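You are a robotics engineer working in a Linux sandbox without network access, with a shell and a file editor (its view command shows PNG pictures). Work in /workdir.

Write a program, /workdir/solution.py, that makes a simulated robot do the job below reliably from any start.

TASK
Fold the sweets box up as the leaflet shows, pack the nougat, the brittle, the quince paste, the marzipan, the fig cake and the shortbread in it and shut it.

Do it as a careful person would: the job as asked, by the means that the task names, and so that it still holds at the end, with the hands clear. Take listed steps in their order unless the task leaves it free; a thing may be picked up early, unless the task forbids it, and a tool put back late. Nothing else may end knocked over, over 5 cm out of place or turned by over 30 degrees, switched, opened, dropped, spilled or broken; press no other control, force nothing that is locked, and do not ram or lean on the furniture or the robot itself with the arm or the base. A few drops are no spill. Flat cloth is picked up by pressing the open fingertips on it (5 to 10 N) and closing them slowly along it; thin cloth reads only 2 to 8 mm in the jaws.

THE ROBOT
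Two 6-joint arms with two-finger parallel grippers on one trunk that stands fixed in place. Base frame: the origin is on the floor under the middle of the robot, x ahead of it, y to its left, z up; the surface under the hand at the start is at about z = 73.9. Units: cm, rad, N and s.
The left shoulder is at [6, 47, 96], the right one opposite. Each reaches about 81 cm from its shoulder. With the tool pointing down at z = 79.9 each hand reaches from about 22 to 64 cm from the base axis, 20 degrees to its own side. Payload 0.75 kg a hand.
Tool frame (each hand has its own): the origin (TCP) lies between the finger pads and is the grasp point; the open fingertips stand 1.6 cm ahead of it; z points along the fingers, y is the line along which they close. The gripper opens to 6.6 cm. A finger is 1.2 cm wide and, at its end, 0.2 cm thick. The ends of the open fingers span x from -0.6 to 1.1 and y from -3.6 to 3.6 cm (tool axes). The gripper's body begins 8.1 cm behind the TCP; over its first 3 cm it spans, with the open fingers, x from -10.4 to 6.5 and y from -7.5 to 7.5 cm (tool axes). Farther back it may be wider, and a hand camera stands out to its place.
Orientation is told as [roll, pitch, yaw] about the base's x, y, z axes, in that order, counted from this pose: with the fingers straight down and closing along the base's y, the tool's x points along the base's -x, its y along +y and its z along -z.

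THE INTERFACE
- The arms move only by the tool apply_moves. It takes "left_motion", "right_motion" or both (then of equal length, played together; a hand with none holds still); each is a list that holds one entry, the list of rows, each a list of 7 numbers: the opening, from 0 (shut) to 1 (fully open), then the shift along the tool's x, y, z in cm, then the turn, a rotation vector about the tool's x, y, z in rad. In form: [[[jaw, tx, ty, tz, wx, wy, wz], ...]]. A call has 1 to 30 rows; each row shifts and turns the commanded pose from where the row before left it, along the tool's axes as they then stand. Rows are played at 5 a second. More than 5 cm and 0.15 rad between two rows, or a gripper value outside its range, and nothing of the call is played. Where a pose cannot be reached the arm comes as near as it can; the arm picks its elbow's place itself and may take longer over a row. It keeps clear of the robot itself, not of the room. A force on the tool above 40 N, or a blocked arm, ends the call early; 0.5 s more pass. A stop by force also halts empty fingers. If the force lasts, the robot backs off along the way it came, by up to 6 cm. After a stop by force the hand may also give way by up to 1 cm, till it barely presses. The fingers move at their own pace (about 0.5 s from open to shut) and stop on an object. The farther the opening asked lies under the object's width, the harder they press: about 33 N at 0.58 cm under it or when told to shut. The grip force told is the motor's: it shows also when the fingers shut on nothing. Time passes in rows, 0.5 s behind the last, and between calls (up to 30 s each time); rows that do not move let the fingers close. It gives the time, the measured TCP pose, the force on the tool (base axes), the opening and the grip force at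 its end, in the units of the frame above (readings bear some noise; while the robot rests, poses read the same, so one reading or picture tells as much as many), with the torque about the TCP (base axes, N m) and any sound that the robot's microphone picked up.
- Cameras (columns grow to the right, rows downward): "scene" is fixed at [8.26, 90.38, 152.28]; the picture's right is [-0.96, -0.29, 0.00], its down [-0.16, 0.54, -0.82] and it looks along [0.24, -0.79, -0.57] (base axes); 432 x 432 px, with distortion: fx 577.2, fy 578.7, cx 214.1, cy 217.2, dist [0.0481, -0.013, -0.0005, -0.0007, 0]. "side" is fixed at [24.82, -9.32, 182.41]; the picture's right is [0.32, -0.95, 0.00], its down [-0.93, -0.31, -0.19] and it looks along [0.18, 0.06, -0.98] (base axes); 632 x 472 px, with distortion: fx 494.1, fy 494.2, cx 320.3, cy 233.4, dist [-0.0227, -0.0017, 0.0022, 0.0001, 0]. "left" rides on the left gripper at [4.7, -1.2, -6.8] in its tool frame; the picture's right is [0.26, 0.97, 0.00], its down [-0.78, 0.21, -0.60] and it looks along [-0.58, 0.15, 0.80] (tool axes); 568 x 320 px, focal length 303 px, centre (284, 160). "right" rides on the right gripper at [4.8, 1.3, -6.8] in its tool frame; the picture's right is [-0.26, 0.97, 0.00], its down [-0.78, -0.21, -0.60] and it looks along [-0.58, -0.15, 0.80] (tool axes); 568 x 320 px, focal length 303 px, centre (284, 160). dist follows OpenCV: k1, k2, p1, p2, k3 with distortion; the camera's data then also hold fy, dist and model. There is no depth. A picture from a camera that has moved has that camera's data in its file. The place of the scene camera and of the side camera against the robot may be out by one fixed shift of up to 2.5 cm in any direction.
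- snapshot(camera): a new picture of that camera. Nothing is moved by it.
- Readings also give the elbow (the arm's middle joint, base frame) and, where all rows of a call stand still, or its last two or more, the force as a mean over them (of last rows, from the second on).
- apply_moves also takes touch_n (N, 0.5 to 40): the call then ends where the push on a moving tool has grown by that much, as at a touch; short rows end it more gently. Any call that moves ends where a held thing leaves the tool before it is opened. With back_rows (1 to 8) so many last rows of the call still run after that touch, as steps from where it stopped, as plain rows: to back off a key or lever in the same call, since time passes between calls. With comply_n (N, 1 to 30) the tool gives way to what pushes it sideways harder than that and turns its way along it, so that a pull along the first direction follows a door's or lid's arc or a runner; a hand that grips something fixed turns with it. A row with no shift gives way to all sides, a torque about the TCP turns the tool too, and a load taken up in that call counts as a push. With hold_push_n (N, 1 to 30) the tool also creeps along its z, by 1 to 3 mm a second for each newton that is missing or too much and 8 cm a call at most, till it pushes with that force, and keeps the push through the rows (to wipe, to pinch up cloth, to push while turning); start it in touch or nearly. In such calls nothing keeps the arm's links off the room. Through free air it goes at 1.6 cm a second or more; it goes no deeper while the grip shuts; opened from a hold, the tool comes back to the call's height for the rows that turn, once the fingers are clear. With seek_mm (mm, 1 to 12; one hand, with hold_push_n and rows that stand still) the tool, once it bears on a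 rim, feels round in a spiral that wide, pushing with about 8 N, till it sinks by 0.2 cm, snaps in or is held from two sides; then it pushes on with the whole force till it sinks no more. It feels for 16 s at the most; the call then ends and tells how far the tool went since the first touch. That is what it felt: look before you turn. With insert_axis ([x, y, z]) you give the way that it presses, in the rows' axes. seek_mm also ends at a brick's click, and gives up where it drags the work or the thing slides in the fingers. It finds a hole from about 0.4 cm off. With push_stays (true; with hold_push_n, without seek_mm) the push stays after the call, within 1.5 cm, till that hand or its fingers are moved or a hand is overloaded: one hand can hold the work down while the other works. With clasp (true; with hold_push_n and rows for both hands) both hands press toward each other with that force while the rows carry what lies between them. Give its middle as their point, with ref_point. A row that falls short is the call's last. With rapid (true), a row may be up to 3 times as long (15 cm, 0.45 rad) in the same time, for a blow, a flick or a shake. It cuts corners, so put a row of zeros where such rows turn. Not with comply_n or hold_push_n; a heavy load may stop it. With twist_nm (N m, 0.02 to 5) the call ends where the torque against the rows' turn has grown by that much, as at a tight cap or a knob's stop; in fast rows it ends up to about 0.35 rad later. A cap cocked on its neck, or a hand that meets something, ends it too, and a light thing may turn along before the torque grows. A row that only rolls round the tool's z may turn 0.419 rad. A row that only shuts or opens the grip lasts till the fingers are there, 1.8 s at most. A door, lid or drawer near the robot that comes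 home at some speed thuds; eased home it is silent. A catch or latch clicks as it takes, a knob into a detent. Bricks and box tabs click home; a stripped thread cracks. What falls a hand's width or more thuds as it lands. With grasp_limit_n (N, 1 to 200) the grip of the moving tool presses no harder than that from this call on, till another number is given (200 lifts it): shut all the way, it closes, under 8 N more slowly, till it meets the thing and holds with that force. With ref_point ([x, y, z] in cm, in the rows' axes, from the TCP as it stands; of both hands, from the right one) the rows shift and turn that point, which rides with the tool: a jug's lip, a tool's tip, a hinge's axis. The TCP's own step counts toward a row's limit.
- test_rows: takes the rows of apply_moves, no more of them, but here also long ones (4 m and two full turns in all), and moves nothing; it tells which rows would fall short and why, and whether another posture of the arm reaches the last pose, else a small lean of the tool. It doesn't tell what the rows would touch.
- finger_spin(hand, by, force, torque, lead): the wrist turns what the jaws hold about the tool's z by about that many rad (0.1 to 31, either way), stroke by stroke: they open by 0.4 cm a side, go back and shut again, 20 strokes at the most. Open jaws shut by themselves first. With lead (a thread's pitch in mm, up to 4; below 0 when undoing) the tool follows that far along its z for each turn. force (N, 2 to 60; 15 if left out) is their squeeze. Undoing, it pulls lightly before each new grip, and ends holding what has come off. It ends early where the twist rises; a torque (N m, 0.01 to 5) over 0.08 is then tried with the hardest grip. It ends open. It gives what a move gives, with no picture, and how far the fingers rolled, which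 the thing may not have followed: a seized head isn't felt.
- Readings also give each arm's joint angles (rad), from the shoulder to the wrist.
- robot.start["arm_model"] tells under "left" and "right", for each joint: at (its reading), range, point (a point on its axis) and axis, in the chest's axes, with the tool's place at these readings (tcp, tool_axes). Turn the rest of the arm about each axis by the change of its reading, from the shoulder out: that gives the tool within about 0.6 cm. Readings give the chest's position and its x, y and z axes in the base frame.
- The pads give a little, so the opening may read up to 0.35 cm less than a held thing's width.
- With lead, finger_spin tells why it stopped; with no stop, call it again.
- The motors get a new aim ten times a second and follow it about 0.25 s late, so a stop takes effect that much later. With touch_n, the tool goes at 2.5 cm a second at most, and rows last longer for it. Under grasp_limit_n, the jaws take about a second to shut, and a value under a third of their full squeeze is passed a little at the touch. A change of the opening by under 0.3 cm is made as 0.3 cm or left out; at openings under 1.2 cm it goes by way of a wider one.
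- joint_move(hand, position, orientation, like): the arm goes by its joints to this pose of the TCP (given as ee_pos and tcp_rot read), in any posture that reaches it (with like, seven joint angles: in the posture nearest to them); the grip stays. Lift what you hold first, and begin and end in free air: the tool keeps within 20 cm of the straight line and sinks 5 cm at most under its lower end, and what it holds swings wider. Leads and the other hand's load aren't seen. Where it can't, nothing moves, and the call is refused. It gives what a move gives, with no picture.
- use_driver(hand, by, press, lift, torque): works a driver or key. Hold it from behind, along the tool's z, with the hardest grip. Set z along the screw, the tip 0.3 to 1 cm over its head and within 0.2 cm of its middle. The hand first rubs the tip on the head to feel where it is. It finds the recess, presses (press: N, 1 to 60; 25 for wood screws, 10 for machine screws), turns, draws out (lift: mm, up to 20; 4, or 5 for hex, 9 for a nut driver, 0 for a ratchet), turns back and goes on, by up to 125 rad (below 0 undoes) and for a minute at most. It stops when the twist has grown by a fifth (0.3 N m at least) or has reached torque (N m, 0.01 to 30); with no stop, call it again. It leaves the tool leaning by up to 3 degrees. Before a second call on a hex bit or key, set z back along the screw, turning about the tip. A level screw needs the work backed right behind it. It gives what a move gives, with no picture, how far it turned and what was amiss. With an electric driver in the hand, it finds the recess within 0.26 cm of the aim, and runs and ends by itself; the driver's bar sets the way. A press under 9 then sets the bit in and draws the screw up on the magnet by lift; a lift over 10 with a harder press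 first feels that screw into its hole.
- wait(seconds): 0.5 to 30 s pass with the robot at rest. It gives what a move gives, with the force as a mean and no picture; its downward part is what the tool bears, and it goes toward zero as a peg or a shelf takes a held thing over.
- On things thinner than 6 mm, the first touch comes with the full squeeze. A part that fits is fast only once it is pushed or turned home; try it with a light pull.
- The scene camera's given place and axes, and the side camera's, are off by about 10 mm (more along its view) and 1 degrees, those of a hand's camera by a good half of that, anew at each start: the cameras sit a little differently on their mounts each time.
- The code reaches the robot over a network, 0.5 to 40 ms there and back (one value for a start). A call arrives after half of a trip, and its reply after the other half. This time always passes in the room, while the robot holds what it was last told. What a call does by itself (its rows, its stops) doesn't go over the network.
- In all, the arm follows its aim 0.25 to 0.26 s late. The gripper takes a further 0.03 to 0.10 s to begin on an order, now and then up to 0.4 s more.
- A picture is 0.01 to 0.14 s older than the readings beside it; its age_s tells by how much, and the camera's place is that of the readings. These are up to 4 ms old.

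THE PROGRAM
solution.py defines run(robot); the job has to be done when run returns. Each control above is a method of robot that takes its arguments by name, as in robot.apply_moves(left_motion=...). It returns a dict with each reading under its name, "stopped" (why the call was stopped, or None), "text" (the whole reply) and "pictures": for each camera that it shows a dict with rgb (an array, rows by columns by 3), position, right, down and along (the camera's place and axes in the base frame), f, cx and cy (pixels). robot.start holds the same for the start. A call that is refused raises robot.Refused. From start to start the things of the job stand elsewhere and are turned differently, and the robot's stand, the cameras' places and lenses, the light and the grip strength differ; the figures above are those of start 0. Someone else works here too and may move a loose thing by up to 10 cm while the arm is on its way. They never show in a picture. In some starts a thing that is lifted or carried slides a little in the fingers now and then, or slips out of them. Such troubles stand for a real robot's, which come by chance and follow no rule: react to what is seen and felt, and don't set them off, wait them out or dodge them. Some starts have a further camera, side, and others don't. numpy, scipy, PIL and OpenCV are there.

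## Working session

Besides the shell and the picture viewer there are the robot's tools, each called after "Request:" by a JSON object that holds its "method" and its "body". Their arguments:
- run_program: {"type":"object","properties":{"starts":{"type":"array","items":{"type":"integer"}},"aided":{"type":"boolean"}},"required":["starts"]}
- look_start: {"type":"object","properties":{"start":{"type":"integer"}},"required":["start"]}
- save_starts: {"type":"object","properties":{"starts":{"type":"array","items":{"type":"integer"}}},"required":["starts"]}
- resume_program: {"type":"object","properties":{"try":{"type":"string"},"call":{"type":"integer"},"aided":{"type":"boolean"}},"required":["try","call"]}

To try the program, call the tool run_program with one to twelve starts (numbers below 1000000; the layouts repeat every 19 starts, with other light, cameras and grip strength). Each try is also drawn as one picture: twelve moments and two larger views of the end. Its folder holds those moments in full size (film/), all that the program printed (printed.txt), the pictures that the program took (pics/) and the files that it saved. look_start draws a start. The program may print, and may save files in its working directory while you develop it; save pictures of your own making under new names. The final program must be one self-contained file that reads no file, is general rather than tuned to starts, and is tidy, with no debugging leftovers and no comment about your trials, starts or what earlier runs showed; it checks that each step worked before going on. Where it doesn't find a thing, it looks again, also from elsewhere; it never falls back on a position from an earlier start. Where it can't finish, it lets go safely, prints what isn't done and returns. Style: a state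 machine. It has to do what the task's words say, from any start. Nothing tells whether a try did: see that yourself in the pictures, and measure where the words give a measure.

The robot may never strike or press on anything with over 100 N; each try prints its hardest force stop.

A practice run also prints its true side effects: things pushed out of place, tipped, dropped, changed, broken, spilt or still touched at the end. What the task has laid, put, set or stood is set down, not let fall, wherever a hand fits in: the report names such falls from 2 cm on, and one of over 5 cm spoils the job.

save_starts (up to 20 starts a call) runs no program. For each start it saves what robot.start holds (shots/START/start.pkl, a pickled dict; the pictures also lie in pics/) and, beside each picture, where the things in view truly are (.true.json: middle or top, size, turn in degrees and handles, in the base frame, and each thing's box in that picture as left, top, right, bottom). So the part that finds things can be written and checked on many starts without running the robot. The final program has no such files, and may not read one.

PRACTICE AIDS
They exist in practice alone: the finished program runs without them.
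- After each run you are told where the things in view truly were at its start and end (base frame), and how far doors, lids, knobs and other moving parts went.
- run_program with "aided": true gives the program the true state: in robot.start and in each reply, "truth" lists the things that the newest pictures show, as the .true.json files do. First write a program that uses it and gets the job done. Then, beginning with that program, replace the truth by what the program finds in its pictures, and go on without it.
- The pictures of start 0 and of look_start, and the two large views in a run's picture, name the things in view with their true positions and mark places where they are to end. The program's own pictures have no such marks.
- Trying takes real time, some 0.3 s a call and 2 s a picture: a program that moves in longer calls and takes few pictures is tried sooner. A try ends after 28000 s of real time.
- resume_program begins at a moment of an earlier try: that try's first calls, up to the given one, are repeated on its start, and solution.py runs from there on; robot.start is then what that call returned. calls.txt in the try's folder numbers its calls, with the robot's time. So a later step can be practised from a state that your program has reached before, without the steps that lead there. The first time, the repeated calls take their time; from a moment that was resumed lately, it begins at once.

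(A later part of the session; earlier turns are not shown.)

```bash
cd /workdir; cat src/a_motion.py
```

```text
"""Folds the sweets box as its leaflet shows, packs the six sweets in it and shuts it.

Lengths are in cm, forces in N and angles in degrees, except for joint angles and rotation vectors (rad).
Points are in the base frame, but with z counted from the table top. The box has axes of its own: u points away
from the robot, v from the lid towards the front wall.
"""
from collections import Counter, namedtuple
from contextlib import suppress

import cv2
import numpy as np
from numpy.linalg import norm
from scipy.ndimage import map_coordinates
from scipy.optimize import least_squares
from scipy.spatial.transform import Rotation

UP = np.array([0.0, 0.0, 1.0])
ZERO = np.zeros(3)
TABLE = 73.9 * UP
TOOL_DOWN = np.diag([-1.0, 1.0, -1.0])
OPEN = 6.6


class Trouble(Exception):
    """A step has not worked."""


class Refusal(Trouble):
    """A move is not possible, and nothing has moved."""


class Slip(Trouble):
    """A move has ended because something left the fingers."""


# ---------------------------------------------------------------------------------------------------- geometry

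def vec(*values):
    return np.array(values, float)


def unit(v):
    return np.asarray(v, float) / norm(v)


def cos(angle):
    return np.cos(np.radians(angle))


def sin(angle):
    return np.sin(np.radians(angle))


def angle_of(x, y):
    return np.degrees(np.arctan2(y, x))


def arc(a, b, angle):
    """The direction that lies by the angle from a towards b."""
    return a * cos(angle) + b * sin(angle)


def spin(w):
    """The matrix of a rotation vector."""
    return cv2.Rodrigues(np.asarray(w, float))[0]


def turned(axis, angle):
    return spin(np.radians(angle) * np.asarray(axis, float))


def rotvec(R):
    return Rotation.from_matrix(R).as_rotvec()


def tool_axes(along, closing):
    """The orientation of a tool that points along one direction and closes as nearly as it can along another."""
    z = unit(along)
    y = unit(closing - z * (closing @ z))
    return np.column_stack([np.cross(y, z), y, z])


def leaning(heading, lean, closing):
    """The orientation of a tool that points down and, by the lean, towards the heading."""
    return tool_axes(arc(-UP, unit(heading), lean), closing)


def flipped(R):
    return R * vec(-1, -1, 1)


# ------------------------------------------------------------------------------------------------------ motion

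JOINTS = [0, 1, 3, 4, 5, 6]
TIP = vec(0.33, 0, 1.51)
BACKLASH = np.radians([0.05, 0.65, 0.35, 0.22, 0.22, 0.25])
STIFFNESS = vec(50, 300, 250, 9, 40, 10)
BODY = np.array([[x * s, y * t, z] for x, y in ((1, 2.5), (0, 7.5)) for t in (1, -1) for z in (-9.7, -12.7)
                 for s in (-10.4, 6.5)])
STAND_EDGE, STAND_TOP = 18.0, 9.1


class Arm:
    """Kinematics of one arm."""

    def __init__(self, model, chest):
        origin = np.asarray(chest) - TABLE
        self.rest = np.array(model['at'])[JOINTS]
        self.points = np.array(model['point'])[JOINTS] + origin
        self.axes = np.array([unit(a) for a in np.array(model['axis'])[JOINTS]])
        self.low, self.high = np.array(model['range'])[JOINTS].T
        self.tcp = np.array(model['tcp']) + origin
        left, _, right = np.linalg.svd(np.array(model['tool_axes']).T)
        self.tool = left @ right
        self.shoulder = self.points[1]

    def forward(self, q):
        """The place and orientation of the TCP, and the Jacobian."""
        R, t, axes, points = np.eye(3), ZERO, [], []
        for axis, point, angle in zip(self.axes, self.points, q - self.rest):
            axes.append(R @ axis)
            points.append(R @ point + t)
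            Q = spin(axis * angle)
            R, t = R @ Q, t + R @ (point - Q @ point)
        p, axes = R @ self.tcp + t, np.array(axes)
        return p, R @ self.tool, np.vstack([np.cross(axes, p - np.array(points)).T, axes.T])

    def inverse(self, p, R, q, calm=0):
        """The joints near q for a pose, and the error left. `calm` keeps a straight wrist from spinning."""
        weights, roll, brake = vec(3, 3, 3, 20, 20, 20), q[3], np.diag([0, 0, 0, calm, 0, 0])
        for _ in range(30):
            at, Q, J = self.forward(q)
            error, J = np.r_[p - at, rotvec(R @ Q.T)] * weights, J * weights[:, None]
            step = np.linalg.solve(J.T @ J + 0.3 * np.eye(6) + brake, J.T @ error + brake[3] * (roll - q[3]))
            before, q = q, np.clip(q + step * min(1, 0.5 / (np.abs(step).max() + 1e-9)), self.low, self.high)
            if np.abs(q - before).max() < 3e-5:
                break
        allowed = (1.5 if abs(q[4]) < 0.4 else 0.3) if calm else 0
        return q, norm(error[:3]) / 3 + max(0, norm(error[3:]) - allowed)

    def guess(self, p, R):
        """Joints for a pose with the elbow up and the forearm rolled little."""
        wrist = p - 20 * R[:, 2]
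        q = vec(np.arctan2(*(wrist - self.shoulder)[1::-1]), 0.4, 1.3, 0, 0, 0)
        for _ in range(12):
            at, Q, J = self.forward(q)
            J = (J[:3] + np.cross(J[3:].T, -20 * Q[:, 2]).T)[:, :3]
            step = np.linalg.solve(J.T @ J + 4 * np.eye(3), J.T @ (wrist - at + 20 * Q[:, 2]))
            q[:3] = np.clip(q[:3] + np.clip(step, -0.4, 0.4), self.low[:3], self.high[:3])
        _, Q, J = self.forward(q)
        x, y = J[3:, 3], J[3:, 4]
        frame, sense = np.column_stack([x, y, np.cross(x, y)]), np.sign(x @ J[3:, 5])
        q[3:] = Rotation.from_matrix(frame.T @ R @ Q.T @ frame).as_euler('XYX') * [1, 1, sense]
        if abs(q[3]) > 2.2:
            q[3:] = q[3] - np.pi * np.sign(q[3]), -q[4], q[5] - np.pi * np.sign(q[5])
        if abs(q[4]) < 0.1:
            q[3:] = 0, q[4] * np.cos(q[3]), (q[5] + q[3] * sense + np.pi) % (2 * np.pi) - np.pi
        return q


class Hand:
    """Moves the point between the fingertips through waypoints.

    A waypoint is a dict; what it leaves out stays as it is. p, R: place and orientation; f, m: the force and moment
    to exert, got by aiming the soft joints beyond the pose; jaw: the opening; ramp: change the opening gradually;
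    n: the least number of rows.
    """

    def __init__(self, rig, name):
        self.rig, self.name = rig, name
        self.arm = Arm(rig.robot.start['arm_model'][name], rig.reply['chest position'])
        self.offsets, self.bias = np.zeros(6), np.zeros(6)
        self.jaw = min(OPEN, self.opening())
        self.anchor()

    def reading(self, what):
        return np.array(self.rig.reply[f'{self.name}_{what}'])

    def opening(self):
        return float(self.reading('opening'))

    def force(self):
        return self.reading('force')

    def joints(self):
        R = Rotation.from_euler('xyz', self.reading('tcp_rot')).as_matrix() @ TOOL_DOWN
        return self.arm.inverse(self.reading('ee_pos') - TABLE, R, self.reading('joint angles')[JOINTS])[0]

    def pose_at(self, q):
        p, R, _ = self.arm.forward(q + self.offsets)
        return p + R @ TIP, R

    def pose(self):
        return self.pose_at(self.joints())

    def heading(self, p):
        """The level direction from the shoulder to a point."""
        return unit((p - self.arm.shoulder) * vec(1, 1, 0))

    def anchor(self):
        """Takes the measured pose as the commanded one, as the robot does after a stop."""
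        self.q = self.sent = self.joints()
        self.slack, self.f, self.m = np.zeros(6), ZERO, ZERO
        self.p, self.R = self.pose_at(self.q)

    def solve(self, p, R, q, calm=5):
        q, error = self.arm.inverse(p - R @ TIP, R, q + self.offsets, calm)
        return q - self.offsets, error

    def posture(self, p, R):
        q = self.arm.guess(p - R @ TIP, R)
        return self.solve(p, R, q - self.offsets, 5 * (abs(q[4]) < 0.1))

    def margin(self, way, roll_cost=0.15):
        """How easily the arm follows the poses: far from joint limits, stand and table. Below -5: not at all."""
        p, R = way[0]['p'], way[0]['R']
        (q, error), least, rolled = self.posture(p, R), 0.5, 0
        for point in way:
            turn = rotvec(R.T @ point['R'])
            for t in np.linspace(0, 1, int(norm(turn) / 0.25) + 2)[1:]:
                if error > 0.1:
                    return -10 - error
                roll, at, Q = q[3], p + t * (point['p'] - p), R @ spin(t * turn)
                q, error = self.solve(at, Q, q)
                body = at + BODY @ Q.T
                room = min(np.maximum(body[:, 0] - STAND_EDGE, body[:, 2] - STAND_TOP).min(), body[:, 2].min())
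                least = min(least, (q - self.arm.low).min(), (self.arm.high - q).min(), 0.2 * room)
                rolled += abs(q[3] - roll)
            p, R = point['p'], point['R']
        return least - roll_cost * rolled if error < 0.1 else -10 - error

    def easiest(self, way_for, options):
        """The option whose way has the best margin."""
        margins = [self.margin(way_for(option)) for option in options]
        if max(margins) < -5:
            raise Trouble(f'the {self.name} hand cannot reach')
        return options[int(np.argmax(margins))]

    def rows_to(self, q):
        (a, Ra, _), (b, Rb, _), self.sent = self.arm.forward(self.sent), self.arm.forward(q), q
        shift, turn = Ra.T @ (b - a), rotvec(Ra.T @ Rb)
        n = int(max(1, np.ceil(norm(shift) / 4.9), np.ceil(norm(turn) / 0.149)))
        jaw = np.clip(self.jaw / OPEN, 0, 1)
        return [np.r_[jaw, spin(-turn * i / n) @ shift / n, turn / n].tolist() for i in range(n)]

    def plan(self, way):
        rows, before = [], dict(vars(self))
        for point in way:
            p, R, f = point.get('p', self.p), point.get('R', self.R), point.get('f', self.f)
            m, jaw = point.get('m', ZERO if 'f' in point else self.m), point.get('jaw', self.jaw)
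            turn, first_jaw = rotvec(self.R.T @ R), self.jaw
            n = int(max(point.get('n', 1), np.ceil(norm(p - self.p) / 3 - 1e-6), np.ceil(norm(turn) / 0.14 - 1e-6)))
            for t in np.arange(1, n + 1) / n:
                Q = self.R @ spin(turn * t)
                q, error = self.solve(self.p + t * (p - self.p), Q, self.q)
                if error > 0.1 + 1.2 * (abs(q[4]) < 0.2):
                    q, error = self.solve(self.p + t * (p - self.p), Q, q, 0)
                if error > 0.1 + 1.2 * (abs(q[4]) < 0.2):
                    vars(self).update(before)
                    raise Refusal(f'the {self.name} hand cannot reach {p.round(1)}')
                self.slack, self.q = np.clip(self.slack + 4 * (q - self.q), -BACKLASH, BACKLASH), q
                self.jaw = first_jaw + t * (jaw - first_jaw) if point.get('ramp') else jaw
                force = self.f + t * (f - self.f)
                moment = self.m + t * (m - self.m) + np.cross(Q @ TIP, force) / 100
                give = self.arm.forward(q)[2].T @ np.r_[force / 100, moment] / STIFFNESS
                rows += self.rows_to(q + self.slack + self.bias + give)
            self.p, self.R, self.f, self.m = p, R, f, m
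        return rows

    def move(self, *way, **options):
        self.rig.play({self: self.plan(way)}, **options)

    def trim(self, times=2):
        """Takes out the error by which the joints have come to rest off their aim. Only in free air."""
        for _ in range(times):
            q = self.joints()
            p, R = self.pose_at(q)
            if norm(p - self.p) < 0.1 and norm(rotvec(R @ self.R.T)) < 0.007:
                return
            if norm(p - self.p) > 2.5:
                raise Trouble(f'the {self.name} hand fell short')
            error = self.q - q
            self.slack = np.where(np.abs(error) > 0.001, np.sign(error) * BACKLASH, self.slack)
            self.bias = np.clip(self.bias + 0.8 * error, -0.04, 0.04)
            self.move({})

    def jump(self, point, detour=True):
        """Goes to a waypoint in free air by the joints; if the robot finds no way, by a detour through a higher posture."""
        q, error = self.posture(point['p'], point['R'])
        if error > 0.1:
            raise Trouble(f"the {self.name} hand cannot reach {point['p'].round(1)}")
        try:
            self.swing(q)
        except Refusal:
            if not detour:
                raise
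            self.swing((self.q + q) / 2 - vec(0, 0.2, 0, 0, 0, 0))
            self.swing(q)
        self.p, self.R = point['p'], point['R']

    def swing(self, q):
        slack = np.clip(4 * (q - self.q), -BACKLASH, BACKLASH)
        sent = q + self.bias + slack
        p, R, _ = self.arm.forward(sent)
        self.rig.call('joint_move', hand=self.name, position=(p + TABLE).tolist(), like=np.insert(sent, 2, 0).tolist(),
                      orientation=Rotation.from_matrix(R @ TOOL_DOWN).as_euler('xyz').tolist())
        self.q, self.sent, self.slack, self.f, self.m = q, sent, slack, ZERO, ZERO
        self.p, self.R = self.pose_at(q)

    def rise(self, height, jaw=None):
        """Goes straight up or, at the end of its reach, up and towards the shoulder."""
        jaw, missing = self.jaw if jaw is None else jaw, max(0, height - self.p[2])
        if missing < 1 and abs(jaw - self.jaw) < 0.1:
            return None
        for inwards in (0, 0.3, 0.7):
            with suppress(Refusal):
                p = self.p + missing * (UP - inwards * self.heading(self.p))
                return self.move(dict(p=p, f=ZERO, jaw=jaw), grasp_limit_n=200)
        raise Trouble(f'the {self.name} hand cannot rise')

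    def hover(self, point, jaw, clear):
        """Comes to rest exactly at a waypoint, by way of a clear height unless it is close by."""
        if norm(rotvec(self.R.T @ point['R'])) > 0.6 or norm((point['p'] - self.p)[:2]) > 6:
            self.rise(clear, jaw)
            self.jump(dict(point, p=point['p'] + max(0, clear - point['p'][2]) * UP))
        self.move(dict(point, jaw=jaw, f=ZERO))
        self.trim()

    def pinch(self, point, jaw, clear, run=5):
        """Goes along the fingers onto a piece of card and grips its faces."""
        self.hover(dict(p=point['p'] - run * point['R'][:, 2], R=point['R']), jaw, clear)
        self.move(dict(p=point['p'], n=3), dict(n=2), dict(jaw=0, n=3), grasp_limit_n=200)
        self.check_pinch()

    def check_pinch(self):
        if not 0.09 < self.opening() < 1.3:
            raise Trouble(f'the {self.name} hand does not hold the card')

    def release(self, jaw, back):
        """Opens and backs out along the fingers. Card that springs out of the grip may stop this for a moment."""
        goal = dict(p=self.p - back * self.R[:, 2], R=self.R, f=ZERO)
        for way in ([dict(jaw=jaw, n=3), goal], [dict(goal, jaw=jaw, n=6)]):
            with suppress(Trouble):
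                return self.move(*way, grasp_limit_n=200)
        return self.move(dict(goal, jaw=jaw, n=6))


class Rig:
    """The robot's two hands and its latest reply."""

    def __init__(self, robot):
        self.robot, self.reply = robot, dict(robot.start)
        self.left, self.right = Hand(self, 'left'), Hand(self, 'right')
        self.heard = ''

    def call(self, control, **arguments):
        try:
            reply = getattr(self.robot, control)(**arguments)
        except self.robot.Refused as refusal:
            raise Refusal(f'{control} was refused: {refusal}') from None
        self.reply.update(reply)
        self.heard += ''.join(line for line in reply['text'].splitlines() if line.startswith('heard'))
        cut_short = [hand for hand in (self.left, self.right)
                     if reply['stopped'] or f'{hand.name} hand out of reach' in reply['text']]
        for hand in cut_short:
            hand.anchor()
        if cut_short:
            reason = reply['stopped'] or 'out of reach'
            raise (Slip if 'left the tool' in reason else Trouble)(f'{control} ended early: {reason}')
        return reply

    def play(self, rows, **options):
        for first in range(0, max(map(len, rows.values())), 30):
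            motions = {f'{hand.name}_motion': [part[first:first + 30]] for hand, part in rows.items()}
            self.call('apply_moves', **motions, **options)

    def together(self, ways):
        """The hands pass their waypoints at the same moments."""
        rows = {hand: [] for hand in ways}
        for points in zip(*ways.values()):
            for hand, point in zip(rows, points):
                rows[hand] += hand.plan([point])
            count = max(map(len, rows.values()))
            for hand, part in rows.items():
                part += [[hand.jaw / OPEN] + [0.0] * 6] * (count - len(part))
        self.play(rows)
```

```bash
cd /workdir; cat src/b_vision.py src/c_grips.py
```

```text
# ----------------------------------------------------------------------------------------------------- the box

Panel = namedtuple('Panel', 'name parent hinge outward outline')
SIDES = {'near': -1, 'far': 1}
CARD = 0.3
FLOOR, WALL, LID = 10.15, 4.9, 19.3
EAR_CREASE, WING_CREASE = 9.85, 9.7


def blank_panels():
    """The panels of the flat blank in box axes, each after the one that it is hinged to."""
    def strip(name, parent, *half):
        hinge = half[0][1]
        outline = np.array([*half, *[(-u, v) for u, v in half[::-1]]])
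        return Panel(name, parent, vec(0, hinge, 0), vec(0, np.sign(hinge), 0), outline)

    panels = [strip('floor', None, (10.15, -10.15), (10.15, 10.15)),
              strip('front wall', 'floor', (10.25, 10.15), (10.25, 15.05)),
              strip('wall top', 'front wall', (9.85, 15.05), (9.85, 15.65)),
              strip('inner wall', 'wall top', (9.85, 15.65), (9.85, 20.37)),
              strip('back wall', 'floor', (10.15, -10.15), (10.15, -15.05)),
              strip('lid', 'back wall', (9.7, -15.05), (9.7, -34.35)),
              strip('flap', 'lid', (9.27, -34.35), (8.1, -38.49))]
    for side, s in SIDES.items():
        def part(name, parent, hinge, outward, *outline):
            return Panel(f'{side} {name}', parent, vec(*hinge, 0), vec(*outward, 0), np.array(outline) * [s, 1])

        panels += [part('side', 'floor', (s * FLOOR, 0), (s, 0),
                        (10.15, -9.85), (15.04, -9.85), (15.04, 9.85), (10.15, 9.85)),
                   part('front ear', f'{side} side', (0, EAR_CREASE), (0, 1),
                        (10.46, 9.85), (14.85, 9.85), (14.85, 13.85), (13.9, 15.77), (10.46, 15.77)),
                   part('back ear', f'{side} side', (0, -EAR_CREASE), (0, -1),
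                        (10.46, -9.85), (14.85, -9.85), (14.85, -13.47), (13.9, -15.45), (10.46, -15.45)),
                   part('wing', 'lid', (s * WING_CREASE, 0), (s, 0), (9.7, -15.4), (10.27, -15.68), (11.6, -16.6),
                        (12.95, -18.43), (13.82, -20.3), (13.82, -32.2), (9.7, -33.75))]
    return panels


PANELS = blank_panels()
BOX_KEYS = ['x', 'y', 'yaw'] + [panel.name for panel in PANELS[1:]]


def spins(axis, angles):
    return Rotation.from_rotvec(np.outer(np.radians(angles), axis)).as_matrix()


def box_faces(states, eye):
    """For rows of values in the order of BOX_KEYS: the corners of each panel's face towards the eye."""
    frames = {'floor': (spins(UP, states[:, 2]), np.c_[states[:, :2], np.full(len(states), CARD / 2)])}
    for panel, angles in zip(PANELS[1:], states[:, 3:].T):
        (R, t), Q = frames[panel.parent], spins(np.cross(panel.outward, UP), angles)
        frames[panel.name] = R @ Q, t + np.einsum('nij,nj->ni', R, panel.hinge - Q @ panel.hinge)
    faces = []
    for panel in PANELS:
        R, t = frames[panel.name]
        corners = t[:, None] + np.einsum('nij,kj->nki', R[:, :, :2], panel.outline)
        facing = np.tanh(((eye - t) * R[:, :, 2]).sum(1))
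        faces.append(corners + (CARD / 2 * facing[:, None] * R[:, :, 2])[:, None])
    return faces


class Box(dict):
    """What is known of the box: its place, its yaw and the angle of each crease."""

    def __init__(self, **known):
        super().__init__(dict.fromkeys(BOX_KEYS, 0.0), **known)

    def placed(self, x, y, yaw):
        return Box(**{**self, 'x': x, 'y': y, 'yaw': yaw})

    @property
    def pose(self):
        return vec(self['x'], self['y'], self['yaw'])

    @property
    def axes(self):
        return turned(UP, self['yaw'])

    @property
    def U(self):
        return self.axes[:, 0]

    @property
    def V(self):
        return self.axes[:, 1]

    def at(self, u, v, z):
        return vec(self['x'], self['y'], 0) + self.axes @ vec(u, v, z)

    def local(self, p):
        return self.axes.T @ (p - self.at(0, 0, 0))


# ------------------------------------------------------------------------------------------------------ vision

FINGER = np.array([[-0.5, 0, 1.6], [0.5, 0, 1.6], [0.5, 0.17, 1.6], [-0.5, 0.17, 1.6],
                   [-1.42, 0.25, -1], [1.27, 0.16, -1], [1.0, 1.33, -1], [-1.42, 0.9, -1]])
FINGER_ROOT = np.array([[-3, 0.6, -5.5], [1.9, 3.4, -5.5], [2.4, 0.5, -5.5], [-3, 3.4, -5.5], [2, 2, -3],
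                        [2.8, 3.4, -4.5]])
CARD_TINT = vec(0.06, 0.15)


def search(score, mean, spread, rounds=8, count=90):
    """Maximises a score of rows of values by drawing them ever closer round the best ones."""
    random, best = np.random.default_rng(0), mean
    for _ in range(rounds):
        trials = np.vstack([best, mean + spread * random.normal(size=(count, len(mean)))])
        elite = trials[np.argsort(-score(trials))[:max(10, count // 12)]]
        best, mean, spread = elite[0], elite.mean(0), 0.75 * elite.std(0) + 0.25 * spread
    return best


def soft_step(x, width):
    return 0.5 + 0.5 * np.tanh(x / width)


def pixels(image, points, order=1):
    return map_coordinates(image, [points[..., 1], points[..., 0]], order=order, mode='constant')


def tints(rgb):
    """Log ratios of red to green and of green to blue: they hardly change with shade or exposure."""
    logs = np.log(rgb + 2.0)
    return logs[..., :2] - logs[..., 1:]


class Camera:
    """A hand camera: its mount, measured from the fingertips, and the colour cast of its pictures."""

    def __init__(self, hand):
        self.hand = hand
        picture = hand.rig.call('snapshot', camera=hand.name)['pictures'][hand.name]
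        p, R = hand.pose()
        self.place = R.T @ (picture['position'] - TABLE - p)
        self.axes = np.array([picture['right'], picture['down'], picture['along']]) @ R
        self.focus, self.centre = picture['f'], vec(picture['cx'], picture['cy']) - 0.5
        self.shape = picture['rgb'].shape[:2]
        on_fingers = cv2.erode(self.finger_mask(hand.opening()), np.ones((41, 41))) > 0
        self.grey = np.median(tints(picture['rgb'][on_fingers]), axis=0)
        self.card = self.grey + CARD_TINT

    def image_of(self, q):
        """Pixels of points in the camera's axes."""
        return q[..., :2] / np.maximum(q[..., 2:], 0.5) * self.focus + self.centre

    def fingers(self, corners, opening, place):
        return [self.image_of(((corners + vec(0, opening / 2, 0)) * vec(1, s, 1) - TIP - place) @ self.axes.T)
                for s in (-1, 1)]

    def finger_mask(self, opening):
        mask = np.zeros(self.shape, np.uint8)
        for points in self.fingers(np.vstack([FINGER, FINGER_ROOT]), opening, self.place):
            cv2.fillConvexPoly(mask, cv2.convexHull(points.astype(np.int32)), 1)
        return cv2.dilate(mask, np.ones((7, 7)))

    def aim(self, target, R, distance):
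        """The waypoint from which the target shows just above the gap between the fingers."""
        return dict(p=target - R @ (distance * unit(vec(0, -0.1, 1)) @ self.axes + self.place), R=R)

    def shoot(self):
        rgb = self.hand.rig.call('snapshot', camera=self.hand.name)['pictures'][self.hand.name]['rgb']
        return View(self, rgb, self.hand.joints(), self.hand.opening())

    def learn_card(self, views):
        """Moves the tint of card to where the bright pixels near it are densest."""
        colours = np.vstack([view.colour[::4, ::4].reshape(-1, 3) for view in views])
        found = tints(colours)
        for width in (0.05, 0.05, 0.04, 0.04, 0.03, 0.03):
            weights = colours[:, 1] ** 2 * np.exp(-0.5 * (((found - self.card) / width) ** 2).sum(1))
            self.card = weights @ found / (weights.sum() + 1e-9)

    def learn_mount(self, views):
        """Finds the camera's place from the outline of the open fingers, which stay dark in every view."""
        brightest = np.log(np.max([view.colour[..., 1] for view in views], axis=0) + 2)
        opening, edges = views[0].opening, []
        for points in self.fingers(FINGER, opening, self.place):
            hull = cv2.convexHull(points.astype(np.float32), clockwise=True, returnPoints=False).ravel()
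            edges.append(np.array([(a, b) for a, b in zip(hull, np.roll(hull, -1)) if min(a, b) < 4]))

        def contrast(image, reach, places):
            total, along = 0, np.linspace(0.05, 0.95, 12)[:, None]
            for points, pairs in zip(self.fingers(FINGER, opening, places[:, None]), edges):
                a, b = points[:, pairs[:, 0], None], points[:, pairs[:, 1], None]
                out = (b - a)[..., ::-1] * vec(-1, 1) / norm(b - a, axis=-1, keepdims=True) * reach
                step = pixels(image, a + along * (b - a) + out) - pixels(image, a + along * (b - a) - out)
                lengths = norm(FINGER[pairs[:, 0]] - FINGER[pairs[:, 1]], axis=1)
                total = total + np.clip(step, -0.8, 0.8).mean(2) @ lengths
            return total

        for reach, spread in ((8, 0.6), (3, 0.15), (1.2, 0.05)):
            image = cv2.GaussianBlur(brightest, (0, 0), reach / 2)
            self.place = search(lambda places: contrast(image, reach, places), self.place, np.full(3, spread), 6, 300)


class View:
    """One picture with the joints at which it was taken."""

    def __init__(self, camera, rgb, joints, opening):
        self.camera, self.joints, self.opening = camera, joints, opening
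        self.colour = cv2.GaussianBlur(rgb.astype(np.float32), (0, 0), 0.9)
        self.refresh()

    def refresh(self):
        """Applies the present calibration. `cardness` is 1 on card, -1 on the background and 0 on the robot."""
        camera = self.camera
        p, R = camera.hand.pose_at(self.joints)
        self.eye, self.axes = p + R @ camera.place, camera.axes @ R.T
        self.free = 1.0 - camera.finger_mask(self.opening)
        red, yellow = np.moveaxis(tints(self.colour) - camera.card, -1, 0)
        coloured = soft_step(np.maximum(np.abs(red) - 0.09, yellow - 0.16), 0.03)
        grey = soft_step(-yellow - 0.07, 0.02) * (1 - coloured * (red > 0))
        card = (1 - coloured) * (1 - grey) * self.free
        green = self.colour[..., 1]
        level = np.percentile(green[card > 0.5], 60) if (card > 0.5).sum() > 100 else 120
        lit, dazzled = soft_step(green / level - 0.4, 0.1), soft_step(self.colour.max(2) - 248, 4)
        bright = soft_step(green / level - 0.9, 0.15)
        self.cardness = (card * lit - coloured * (1 - grey) - 0.5 * grey * bright) * (1 - dazzled) * self.free

    def seen(self, points):
        """Points in the camera's axes."""
        return (points - self.eye) @ self.axes.T

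    def spread_out(self, image, centre, half, cell):
        """An image of this view as it lies on a level square round the centre."""
        steps = np.arange(-half, half, cell)
        x, y = np.meshgrid(steps, steps)
        q = self.seen(centre + np.dstack([x, y, 0 * x]))
        where = self.camera.image_of(q).astype(np.float32)
        where[q[..., 2] < 1] = -1
        return cv2.remap(image.astype(np.float32), where, None, cv2.INTER_LINEAR)


class Plan:
    """The cardness of a view spread out on the table top, to be compared with the outlines of solids."""

    def __init__(self, view, centre, half=45, cell=0.36):
        self.eye, self.corner, self.cell = view.eye, centre[:2] - half, cell
        self.values = view.spread_out(view.cardness, centre, half, cell)

    def cells(self, points):
        """Where the lines of sight through the points meet the table."""
        stretch = self.eye[2] / np.maximum(self.eye[2] - points[..., 2:], 1)
        return (self.eye[:2] + (points[..., :2] - self.eye[:2]) * stretch - self.corner) / self.cell

    def covers(self, faces):
        polygons = [np.round(16 * self.cells(face)).astype(np.int32) for face in faces]
        for corners in zip(*polygons):
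            mask = np.zeros(self.values.shape, np.uint8)
            for polygon in corners:
                cv2.fillConvexPoly(mask, polygon, 1, shift=4)
            yield mask

    def scores(self, faces):
        """The sum of the image, in cm2, under each of the solids."""
        return np.array([cv2.mean(self.values, mask)[0] * cv2.countNonZero(mask)
                         for mask in self.covers(faces)]) * self.cell ** 2


def outline_samples():
    """Points along all panel edges, as the indices of two corners, the share of the way, and the panel."""
    samples, first = [], 0
    for number, panel in enumerate(PANELS):
        count = len(panel.outline)
        for a in range(count):
            b = (a + 1) % count
            n = max(1, int(norm(panel.outline[b] - panel.outline[a]) / 0.6))
            samples += [(first + a, first + b, (i + 0.5) / n, number) for i in range(n)]
        first += count
    a, b, share, number = np.array(samples).T
    return a.astype(int), b.astype(int), share[:, None], number.astype(int)


class BoxFit:
    """Fits the box to one view: by the area of card first, then by the edges of its outline.

    `spreads` names the values that may have changed, each with how far. The view itself may be off by a small
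    shift and turn of the camera, the last six unknowns.
    """
    FROM, TO, SHARE, PANEL = outline_samples()

    def __init__(self, view, box, spreads, wobble=(0.05, 0.003)):
        self.view, self.keys = view, list(spreads)
        self.known = np.array([box[key] for key in BOX_KEYS])
        self.columns = [BOX_KEYS.index(key) for key in self.keys]
        self.expected = np.r_[self.known[self.columns], np.zeros(6)]
        self.spread = np.r_[list(spreads.values()), np.repeat(wobble, 3)]
        self.x = self.expected.copy()
        self.plan = Plan(view, box.at(0, -9, 0))

    def faces(self, rows):
        states = np.tile(self.known, (len(rows), 1))
        states[:, self.columns] = rows[:, :len(self.keys)]
        return box_faces(states, self.view.eye)

    def by_area(self, count=90):
        mean, spread = self.expected[:-6], self.spread[:-6]
        self.x[:-6] = search(lambda rows: self.plan.scores(self.faces(rows)) - (((rows - mean) / spread) ** 2).sum(1),
                             mean, spread, 9, count)
        return self

    def in_image(self, rows, points):
        turns = Rotation.from_rotvec(rows[:, -3:]).as_matrix()
        return self.view.camera.image_of(np.einsum('nij,nkj->nki', turns, self.view.seen(points)) + rows[:, None, -6:-3])

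    def outline(self, rows):
        corners = np.concatenate(self.faces(rows), axis=1)
        return self.in_image(rows, corners[:, self.FROM] * (1 - self.SHARE) + corners[:, self.TO] * self.SHARE)

    def silhouette(self):
        """Which samples should show against the background, and their outward normals in the image."""
        def normals(corners, middles):
            along = corners[self.TO] - corners[self.FROM]
            out = along[:, ::-1] * vec(1, -1) / (norm(along, axis=1, keepdims=True) + 1e-9)
            return out * np.sign(((corners[self.FROM] - middles[self.PANEL]) * out).sum(1, keepdims=True))

        rows = self.x[None]
        faces = self.faces(rows)
        corners, middles = np.hstack(faces)[0], np.array([face[0].mean(0) for face in faces])
        points = corners[self.FROM] * (1 - self.SHARE) + corners[self.TO] * self.SHARE
        beside = self.plan.cells(points) + 2 * normals(self.plan.cells(corners), self.plan.cells(middles))
        shown = (pixels(next(self.plan.covers(faces)), beside, 0) == 0) & (self.view.seen(points)[:, 2] > 4)
        return shown, normals(self.in_image(rows, corners[None])[0], self.in_image(rows, middles[None])[0])

    def edges(self, points, normals, reach):
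        """How far along its normal each point has an edge from card to background, and whether it has one."""
        steps = np.arange(-reach - 4, reach + 4.1, 0.5)
        lines = points[:, None] + steps[:, None] * normals[:, None]
        slope = np.abs(np.gradient(pixels(self.view.colour[..., 1], lines), axis=1))[:, 8:-8]
        cardness = pixels(self.view.cardness, lines)
        inside, outside = cardness[:, :-16] + cardness[:, 3:-13], -cardness[:, 16:] - cardness[:, 13:-3]
        strength = slope * np.clip(np.minimum(inside, 2 * outside), 0, 1) * (1 - 0.4 * np.abs(steps[8:-8]) / reach)
        row, best = np.arange(len(points)), strength[:, 1:-1].argmax(1) + 1
        before, peak, after = (slope[row, best + i] for i in (-1, 0, 1))
        between = np.clip(0.5 * (before - after) / np.minimum(before - 2 * peak + after, -1e-6), -1, 1)
        return steps[8 + best] + 0.5 * between, strength[row, best] > 1.2

    def by_edges(self, reaches=(10, 7, 5, 3, 3)):
        nudges = np.diag(self.spread * 1e-3)
        for reach in reaches:
            (shown, normals), points = self.silhouette(), self.outline(np.vstack([self.x, self.x + nudges]))
            offsets, found = self.edges(points[0], normals, reach)
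            used = shown & found
            J = ((points[1:, used] - points[0, used]) * normals[used]).sum(2).T / 1e-3
            step, noise = np.zeros(len(self.x)), max(0.7, reach / 5)
            for _ in range(5):
                weights = 0.3 / (noise ** 2 + (offsets[used] - J @ step) ** 2)
                self.information = J.T @ (weights[:, None] * J) + np.eye(len(step))
                pull = J.T @ (weights * offsets[used]) + (self.expected - self.x) / self.spread
                step = np.linalg.solve(self.information, pull)
            self.x = self.x + step * self.spread
        clear = np.all([np.abs(pixels(self.view.cardness, points[0] + d * normals)) > 0.25 for d in (-4, 4)], axis=0)
        self.matched = int((used & (np.abs(offsets) < 2)).sum())
        self.quality = self.matched / max(40, (shown & (clear | used)).sum())
        return self

    def values(self):
        return dict(zip(self.keys, self.x))

    def covariance(self):
        return np.linalg.inv(self.information) * np.outer(self.spread, self.spread)

    def doubt(self):
        """The largest standard error of the values."""
        return np.sqrt(np.diag(self.covariance())[:-6].max())


def calibrate(views, box):
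    """Finds each arm's joint offsets and camera tilt, and the pose of the flat blank, from views of it.

    Returns how many of each hand's views agree with the result.
    """
    cameras = list(dict.fromkeys(view.camera for view in views))
    mounts = {camera: (camera.place, camera.axes) for camera in cameras}
    spread = np.tile(np.radians([1.2, 1.2, 1.5, 2.5, 2.5, 2.5, 0.5, 0.5, 0.5]), len(cameras))
    unsteady = np.diag(np.repeat([0.05, 0.002], 3) ** 2)

    def adopt(x):
        box.update(zip(BOX_KEYS, x[:3]))
        for camera, part in zip(cameras, np.split(x[3:], len(cameras))):
            (place, axes), tilt = mounts[camera], spin(part[6:])
            camera.hand.offsets, camera.place, camera.axes = part[:6], tilt @ place, axes @ tilt.T

    def sighting(view, rough):
        """The blank's origin and axes as the camera saw them, and the weights of their errors."""
        view.refresh()
        guess = Box(**BoxFit(view, box, dict(x=2.5, y=2.5, yaw=4)).by_area(60).values()) if rough else box
        fit = BoxFit(view, guess, {}, (1.5, 0.06))
        fit.by_edges((16, 12, 8, 5, 3, 3) if rough else (5, 3, 3))
        turn, weights = spin(fit.x[3:]), np.linalg.cholesky(np.linalg.inv(fit.covariance() + unsteady)).T
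        origin = turn @ view.seen(guess.at(0, 0, 0)) + fit.x[:3]
        return view, origin, turn @ view.axes @ guess.axes, weights * (fit.quality > 0.5)

    def errors(x, sightings):
        adopt(x)
        rows = []
        for view, origin, axes, weights in sightings:
            p, R = view.camera.hand.pose_at(view.joints)
            to_camera = view.camera.axes @ R.T
            turn = axes @ (to_camera @ box.axes).T
            shift = origin - turn @ to_camera @ (box.at(0, 0, 0) - p - R @ view.camera.place)
            rows.append(weights @ np.r_[shift, rotvec(turn)])
        return np.r_[np.ravel(rows), x[3:] / spread]

    x = np.r_[box.pose, np.zeros(len(spread))]
    for rough in (True, False):
        sightings = [sighting(view, rough) for view in views]
        x = least_squares(errors, x, x_scale=np.r_[1, 1, 2, spread], loss='soft_l1', f_scale=2, max_nfev=20,
                          args=(sightings,)).x
        misfit = norm(errors(x, sightings)[:6 * len(views)].reshape(-1, 6), axis=1)
    good = [view for (view, _, _, weights), error in zip(sightings, misfit) if weights.any() and error < 8]
    return [sum(view.camera is camera for view in good) for camera in cameras]


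# -------------------------------------------------------------------------------------------------- the sweets

Sweet = namedtuple('Sweet', 'length width tint slot')
Sighting = namedtuple('Sighting', 'p yaw score')
SWEET_HEIGHT = 1.85
SWEETS = {'nougat': Sweet(9, 3.8, (0.23, 0.85), (-4.9, -3.8)),
          'brittle': Sweet(8.5, 3, (0.85, 0.13), (-0.15, -3.8)),
          'quince paste': Sweet(6, 4.2, (0.66, 0.55), (4.8, -2.9)),
          'marzipan': Sweet(6.2, 3.6, (-0.22, 0.42), (0, 4.6)),
          'fig cake': Sweet(5.2, 4.4, (0.34, -0.26), (5.2, 4.2)),
          'shortbread': Sweet(5, 4, (-0.3, -0.35), (-5.2, 4.4))}


def find_sweet(view, sweet, centre, half):
    """Looks round the centre, on its level, for a pale label within a border of the sweet's colour.

    The score is 1 for a perfect match in full view.
    """
    found, tint = tints(view.colour) - view.camera.grey, np.array(sweet.tint)
    along = (found - CARD_TINT) @ unit(tint - CARD_TINT) / norm(tint - CARD_TINT)
    aside = norm(found - CARD_TINT - np.clip(along, 0, 1.4)[..., None] * (tint - CARD_TINT), axis=2)
    lit = view.free * soft_step(view.colour.max(2) / np.percentile(view.colour.max(2), 95) - 0.25, 0.06)
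    pale = soft_step(0.15 - norm(found - CARD_TINT, axis=2), 0.04) * lit
    own = soft_step(along - 0.55, 0.15) * soft_step(0.1 + 0.12 * along - aside, 0.04) * lit
    clues = np.dstack([pale - own, own - pale])

    def best(centre, half, cell, yaws):
        steps = np.arange(-int(5.5 / cell), int(5.5 / cell) + 1) * cell
        (x, y), half = np.meshgrid(steps, steps), half + steps[-1]
        image, sightings = view.spread_out(clues, centre + SWEET_HEIGHT * UP, half, cell), []
        for yaw in yaws:
            beyond = np.maximum(np.abs(x * cos(yaw) + y * sin(yaw)) - 0.41 * sweet.length,
                                np.abs(y * cos(yaw) - x * sin(yaw)) - 0.385 * sweet.width)
            label = np.clip(0.5 - beyond / cell, 0, 1)
            border = np.clip(0.5 - (beyond - 0.4) / cell, 0, 1) - label
            inner, outer = (cv2.matchTemplate(image[..., i], (part / part.sum()).astype(np.float32), cv2.TM_CCORR)
                            for i, part in enumerate((label, border)))
            _, score, _, place = cv2.minMaxLoc(np.minimum(inner, outer) / 2 + (inner + outer) / 4)
            sightings.append(Sighting(centre + (vec(*place, 0) * cell - (half - steps[-1]) * vec(1, 1, 0)), yaw, score))
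        return max(sightings, key=lambda sighting: sighting.score)

    rough = best(centre, half, 0.25, np.arange(0, 180, 8))
    return best(rough.p, 0.8, 0.08, rough.yaw + np.arange(-9, 10, 1.5))


# --------------------------------------------------------------------------------------- how the hands take hold

class Blade:
    """A hand that leans towards a heading, one finger above the other, and works with the lower fingertip."""

    def __init__(self, hand, heading, lean, jaw=0):
        self.hand, self.jaw = hand, jaw
        self.up = arc(unit(heading), UP, lean)
        R = leaning(heading, lean, self.up)
        self.R = R if R[0, 0] < 0 else flipped(R)
        self.lever = -(jaw / 2 + 0.17) * self.up

    def at(self, tip, f=ZERO, **more):
        return dict(p=tip - self.lever, R=self.R, f=f, m=np.cross(self.lever, f) / 100, **more)

    def tip(self):
        p, R = self.hand.pose()
        return p + R @ self.R.T @ self.lever

    def hover(self, tip, above, clear=9):
        self.hand.hover(self.at(tip + above * UP), self.jaw, clear)

    def press(self, tip, force):
        self.hand.move(self.at(tip, n=3), self.at(tip, -4 * UP, n=2), self.at(tip, -force * UP, n=2))

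    def bear(self, tip, reading):
        """Presses harder, step by step, until the force reads about that much."""
        for _ in range(5):
            missing = reading - norm(self.hand.force())
            if missing < 2 or self.hand.f[2] < -33:
                return
            self.hand.move(self.at(tip, self.hand.f - min(7, missing / 1.7) * UP, n=2))


Hold = namedtuple('Hold', 'place lean square')
FLOOR_HOLD, FRONT_HOLD = Hold((0, 2, CARD), 30, False), Hold((0, 8.8, 5.25), 56, False)


def blank_hold(u):
    """Where and how the left hand holds the flat inner wall down; `square` is to the box, else it is along the arm."""
    return Hold((u, 18.5, CARD), 42, True)


def on_side(box, s, angle, sign, lift=0):
    """A grip on the faces of a side wall."""
    along, normal = arc(s * box.U, UP, angle), arc(UP, -s * box.U, angle)
    return dict(p=box.at(s * FLOOR, -1, CARD / 2 + lift) + 2 * along, R=tool_axes(-along, sign * normal))


def on_ear(box, s, end, side_angle, ear_angle, where, sign, slant=0, twist=0, **more):
    """A grip on the faces of an ear, `where` it is from the side's crease and from its own.

    The tool points at the side's crease or, by the slant, at the ear's.
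    """
    along, normal = arc(s * box.U, UP, side_angle), arc(UP, -s * box.U, side_angle)
    outward, face = arc(end * box.V, normal, ear_angle), arc(normal, -end * box.V, ear_angle + twist)
    p = box.at(s * FLOOR, end * EAR_CREASE, CARD / 2) + where[0] * along + where[1] * outward
    return dict(p=p, R=tool_axes(-arc(along, outward, slant), sign * face), **more)


def under_inner_wall(box, u, front_angle, bend, depth):
    """A point on the outer face of the inner wall, and the normal that points into that face."""
    def towards(angle):
        return arc(box.V, UP, front_angle + angle)

    top = box.at(u, FLOOR, CARD / 2) + WALL * towards(0) + 0.6 * towards(bend / 2)
    return top + depth * towards(bend) - CARD / 2 * towards(bend + 90), towards(bend + 90)


def on_inner_wall(box, front_angle, slope, sign, **more):
    """A grip on the faces of the inner wall, which stands at the slope to the table."""
    p, normal = under_inner_wall(box, 0, front_angle, slope - front_angle, 1.4)
    return dict(p=p + CARD / 2 * normal, R=tool_axes(-arc(box.V, UP, slope), sign * normal), **more)


class Lid:
    """The lid at given angles of its two creases."""
    PARTS = {'near wing': -1, 'far wing': 1, 'flap': 0}

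    def __init__(self, box, back_angle, lid_angle):
        self.U = box.U
        self.hinge = box.at(0, -FLOOR, CARD / 2) + WALL * arc(-box.V, UP, back_angle)
        self.along = arc(-box.V, UP, back_angle + lid_angle)
        self.inside = arc(UP, box.V, back_angle + lid_angle)

    def outward(self, part):
        return self.PARTS[part] * self.U if self.PARTS[part] else self.along

    def axis(self, part):
        return np.cross(self.outward(part), self.inside)

    def grip(self, part, angle, where, sign, slant=0, **more):
        """A grip on the faces of a part, `where` it is from its crease and along it."""
        crease, reach = (self.along, WING_CREASE) if self.PARTS[part] else (self.U, LID)
        along, normal = arc(self.outward(part), self.inside, angle), arc(self.inside, -self.outward(part), angle)
        p = self.hinge + reach * self.outward(part) + where[0] * along + where[1] * crease
        return dict(p=p, R=tool_axes(-arc(along, crease, slant), sign * normal), **more)


def between(a, b, share):
    """The box at that share of the way from its pose to another."""
    return a.placed(*(a.pose + share * (vec(*b) - a.pose)))
```

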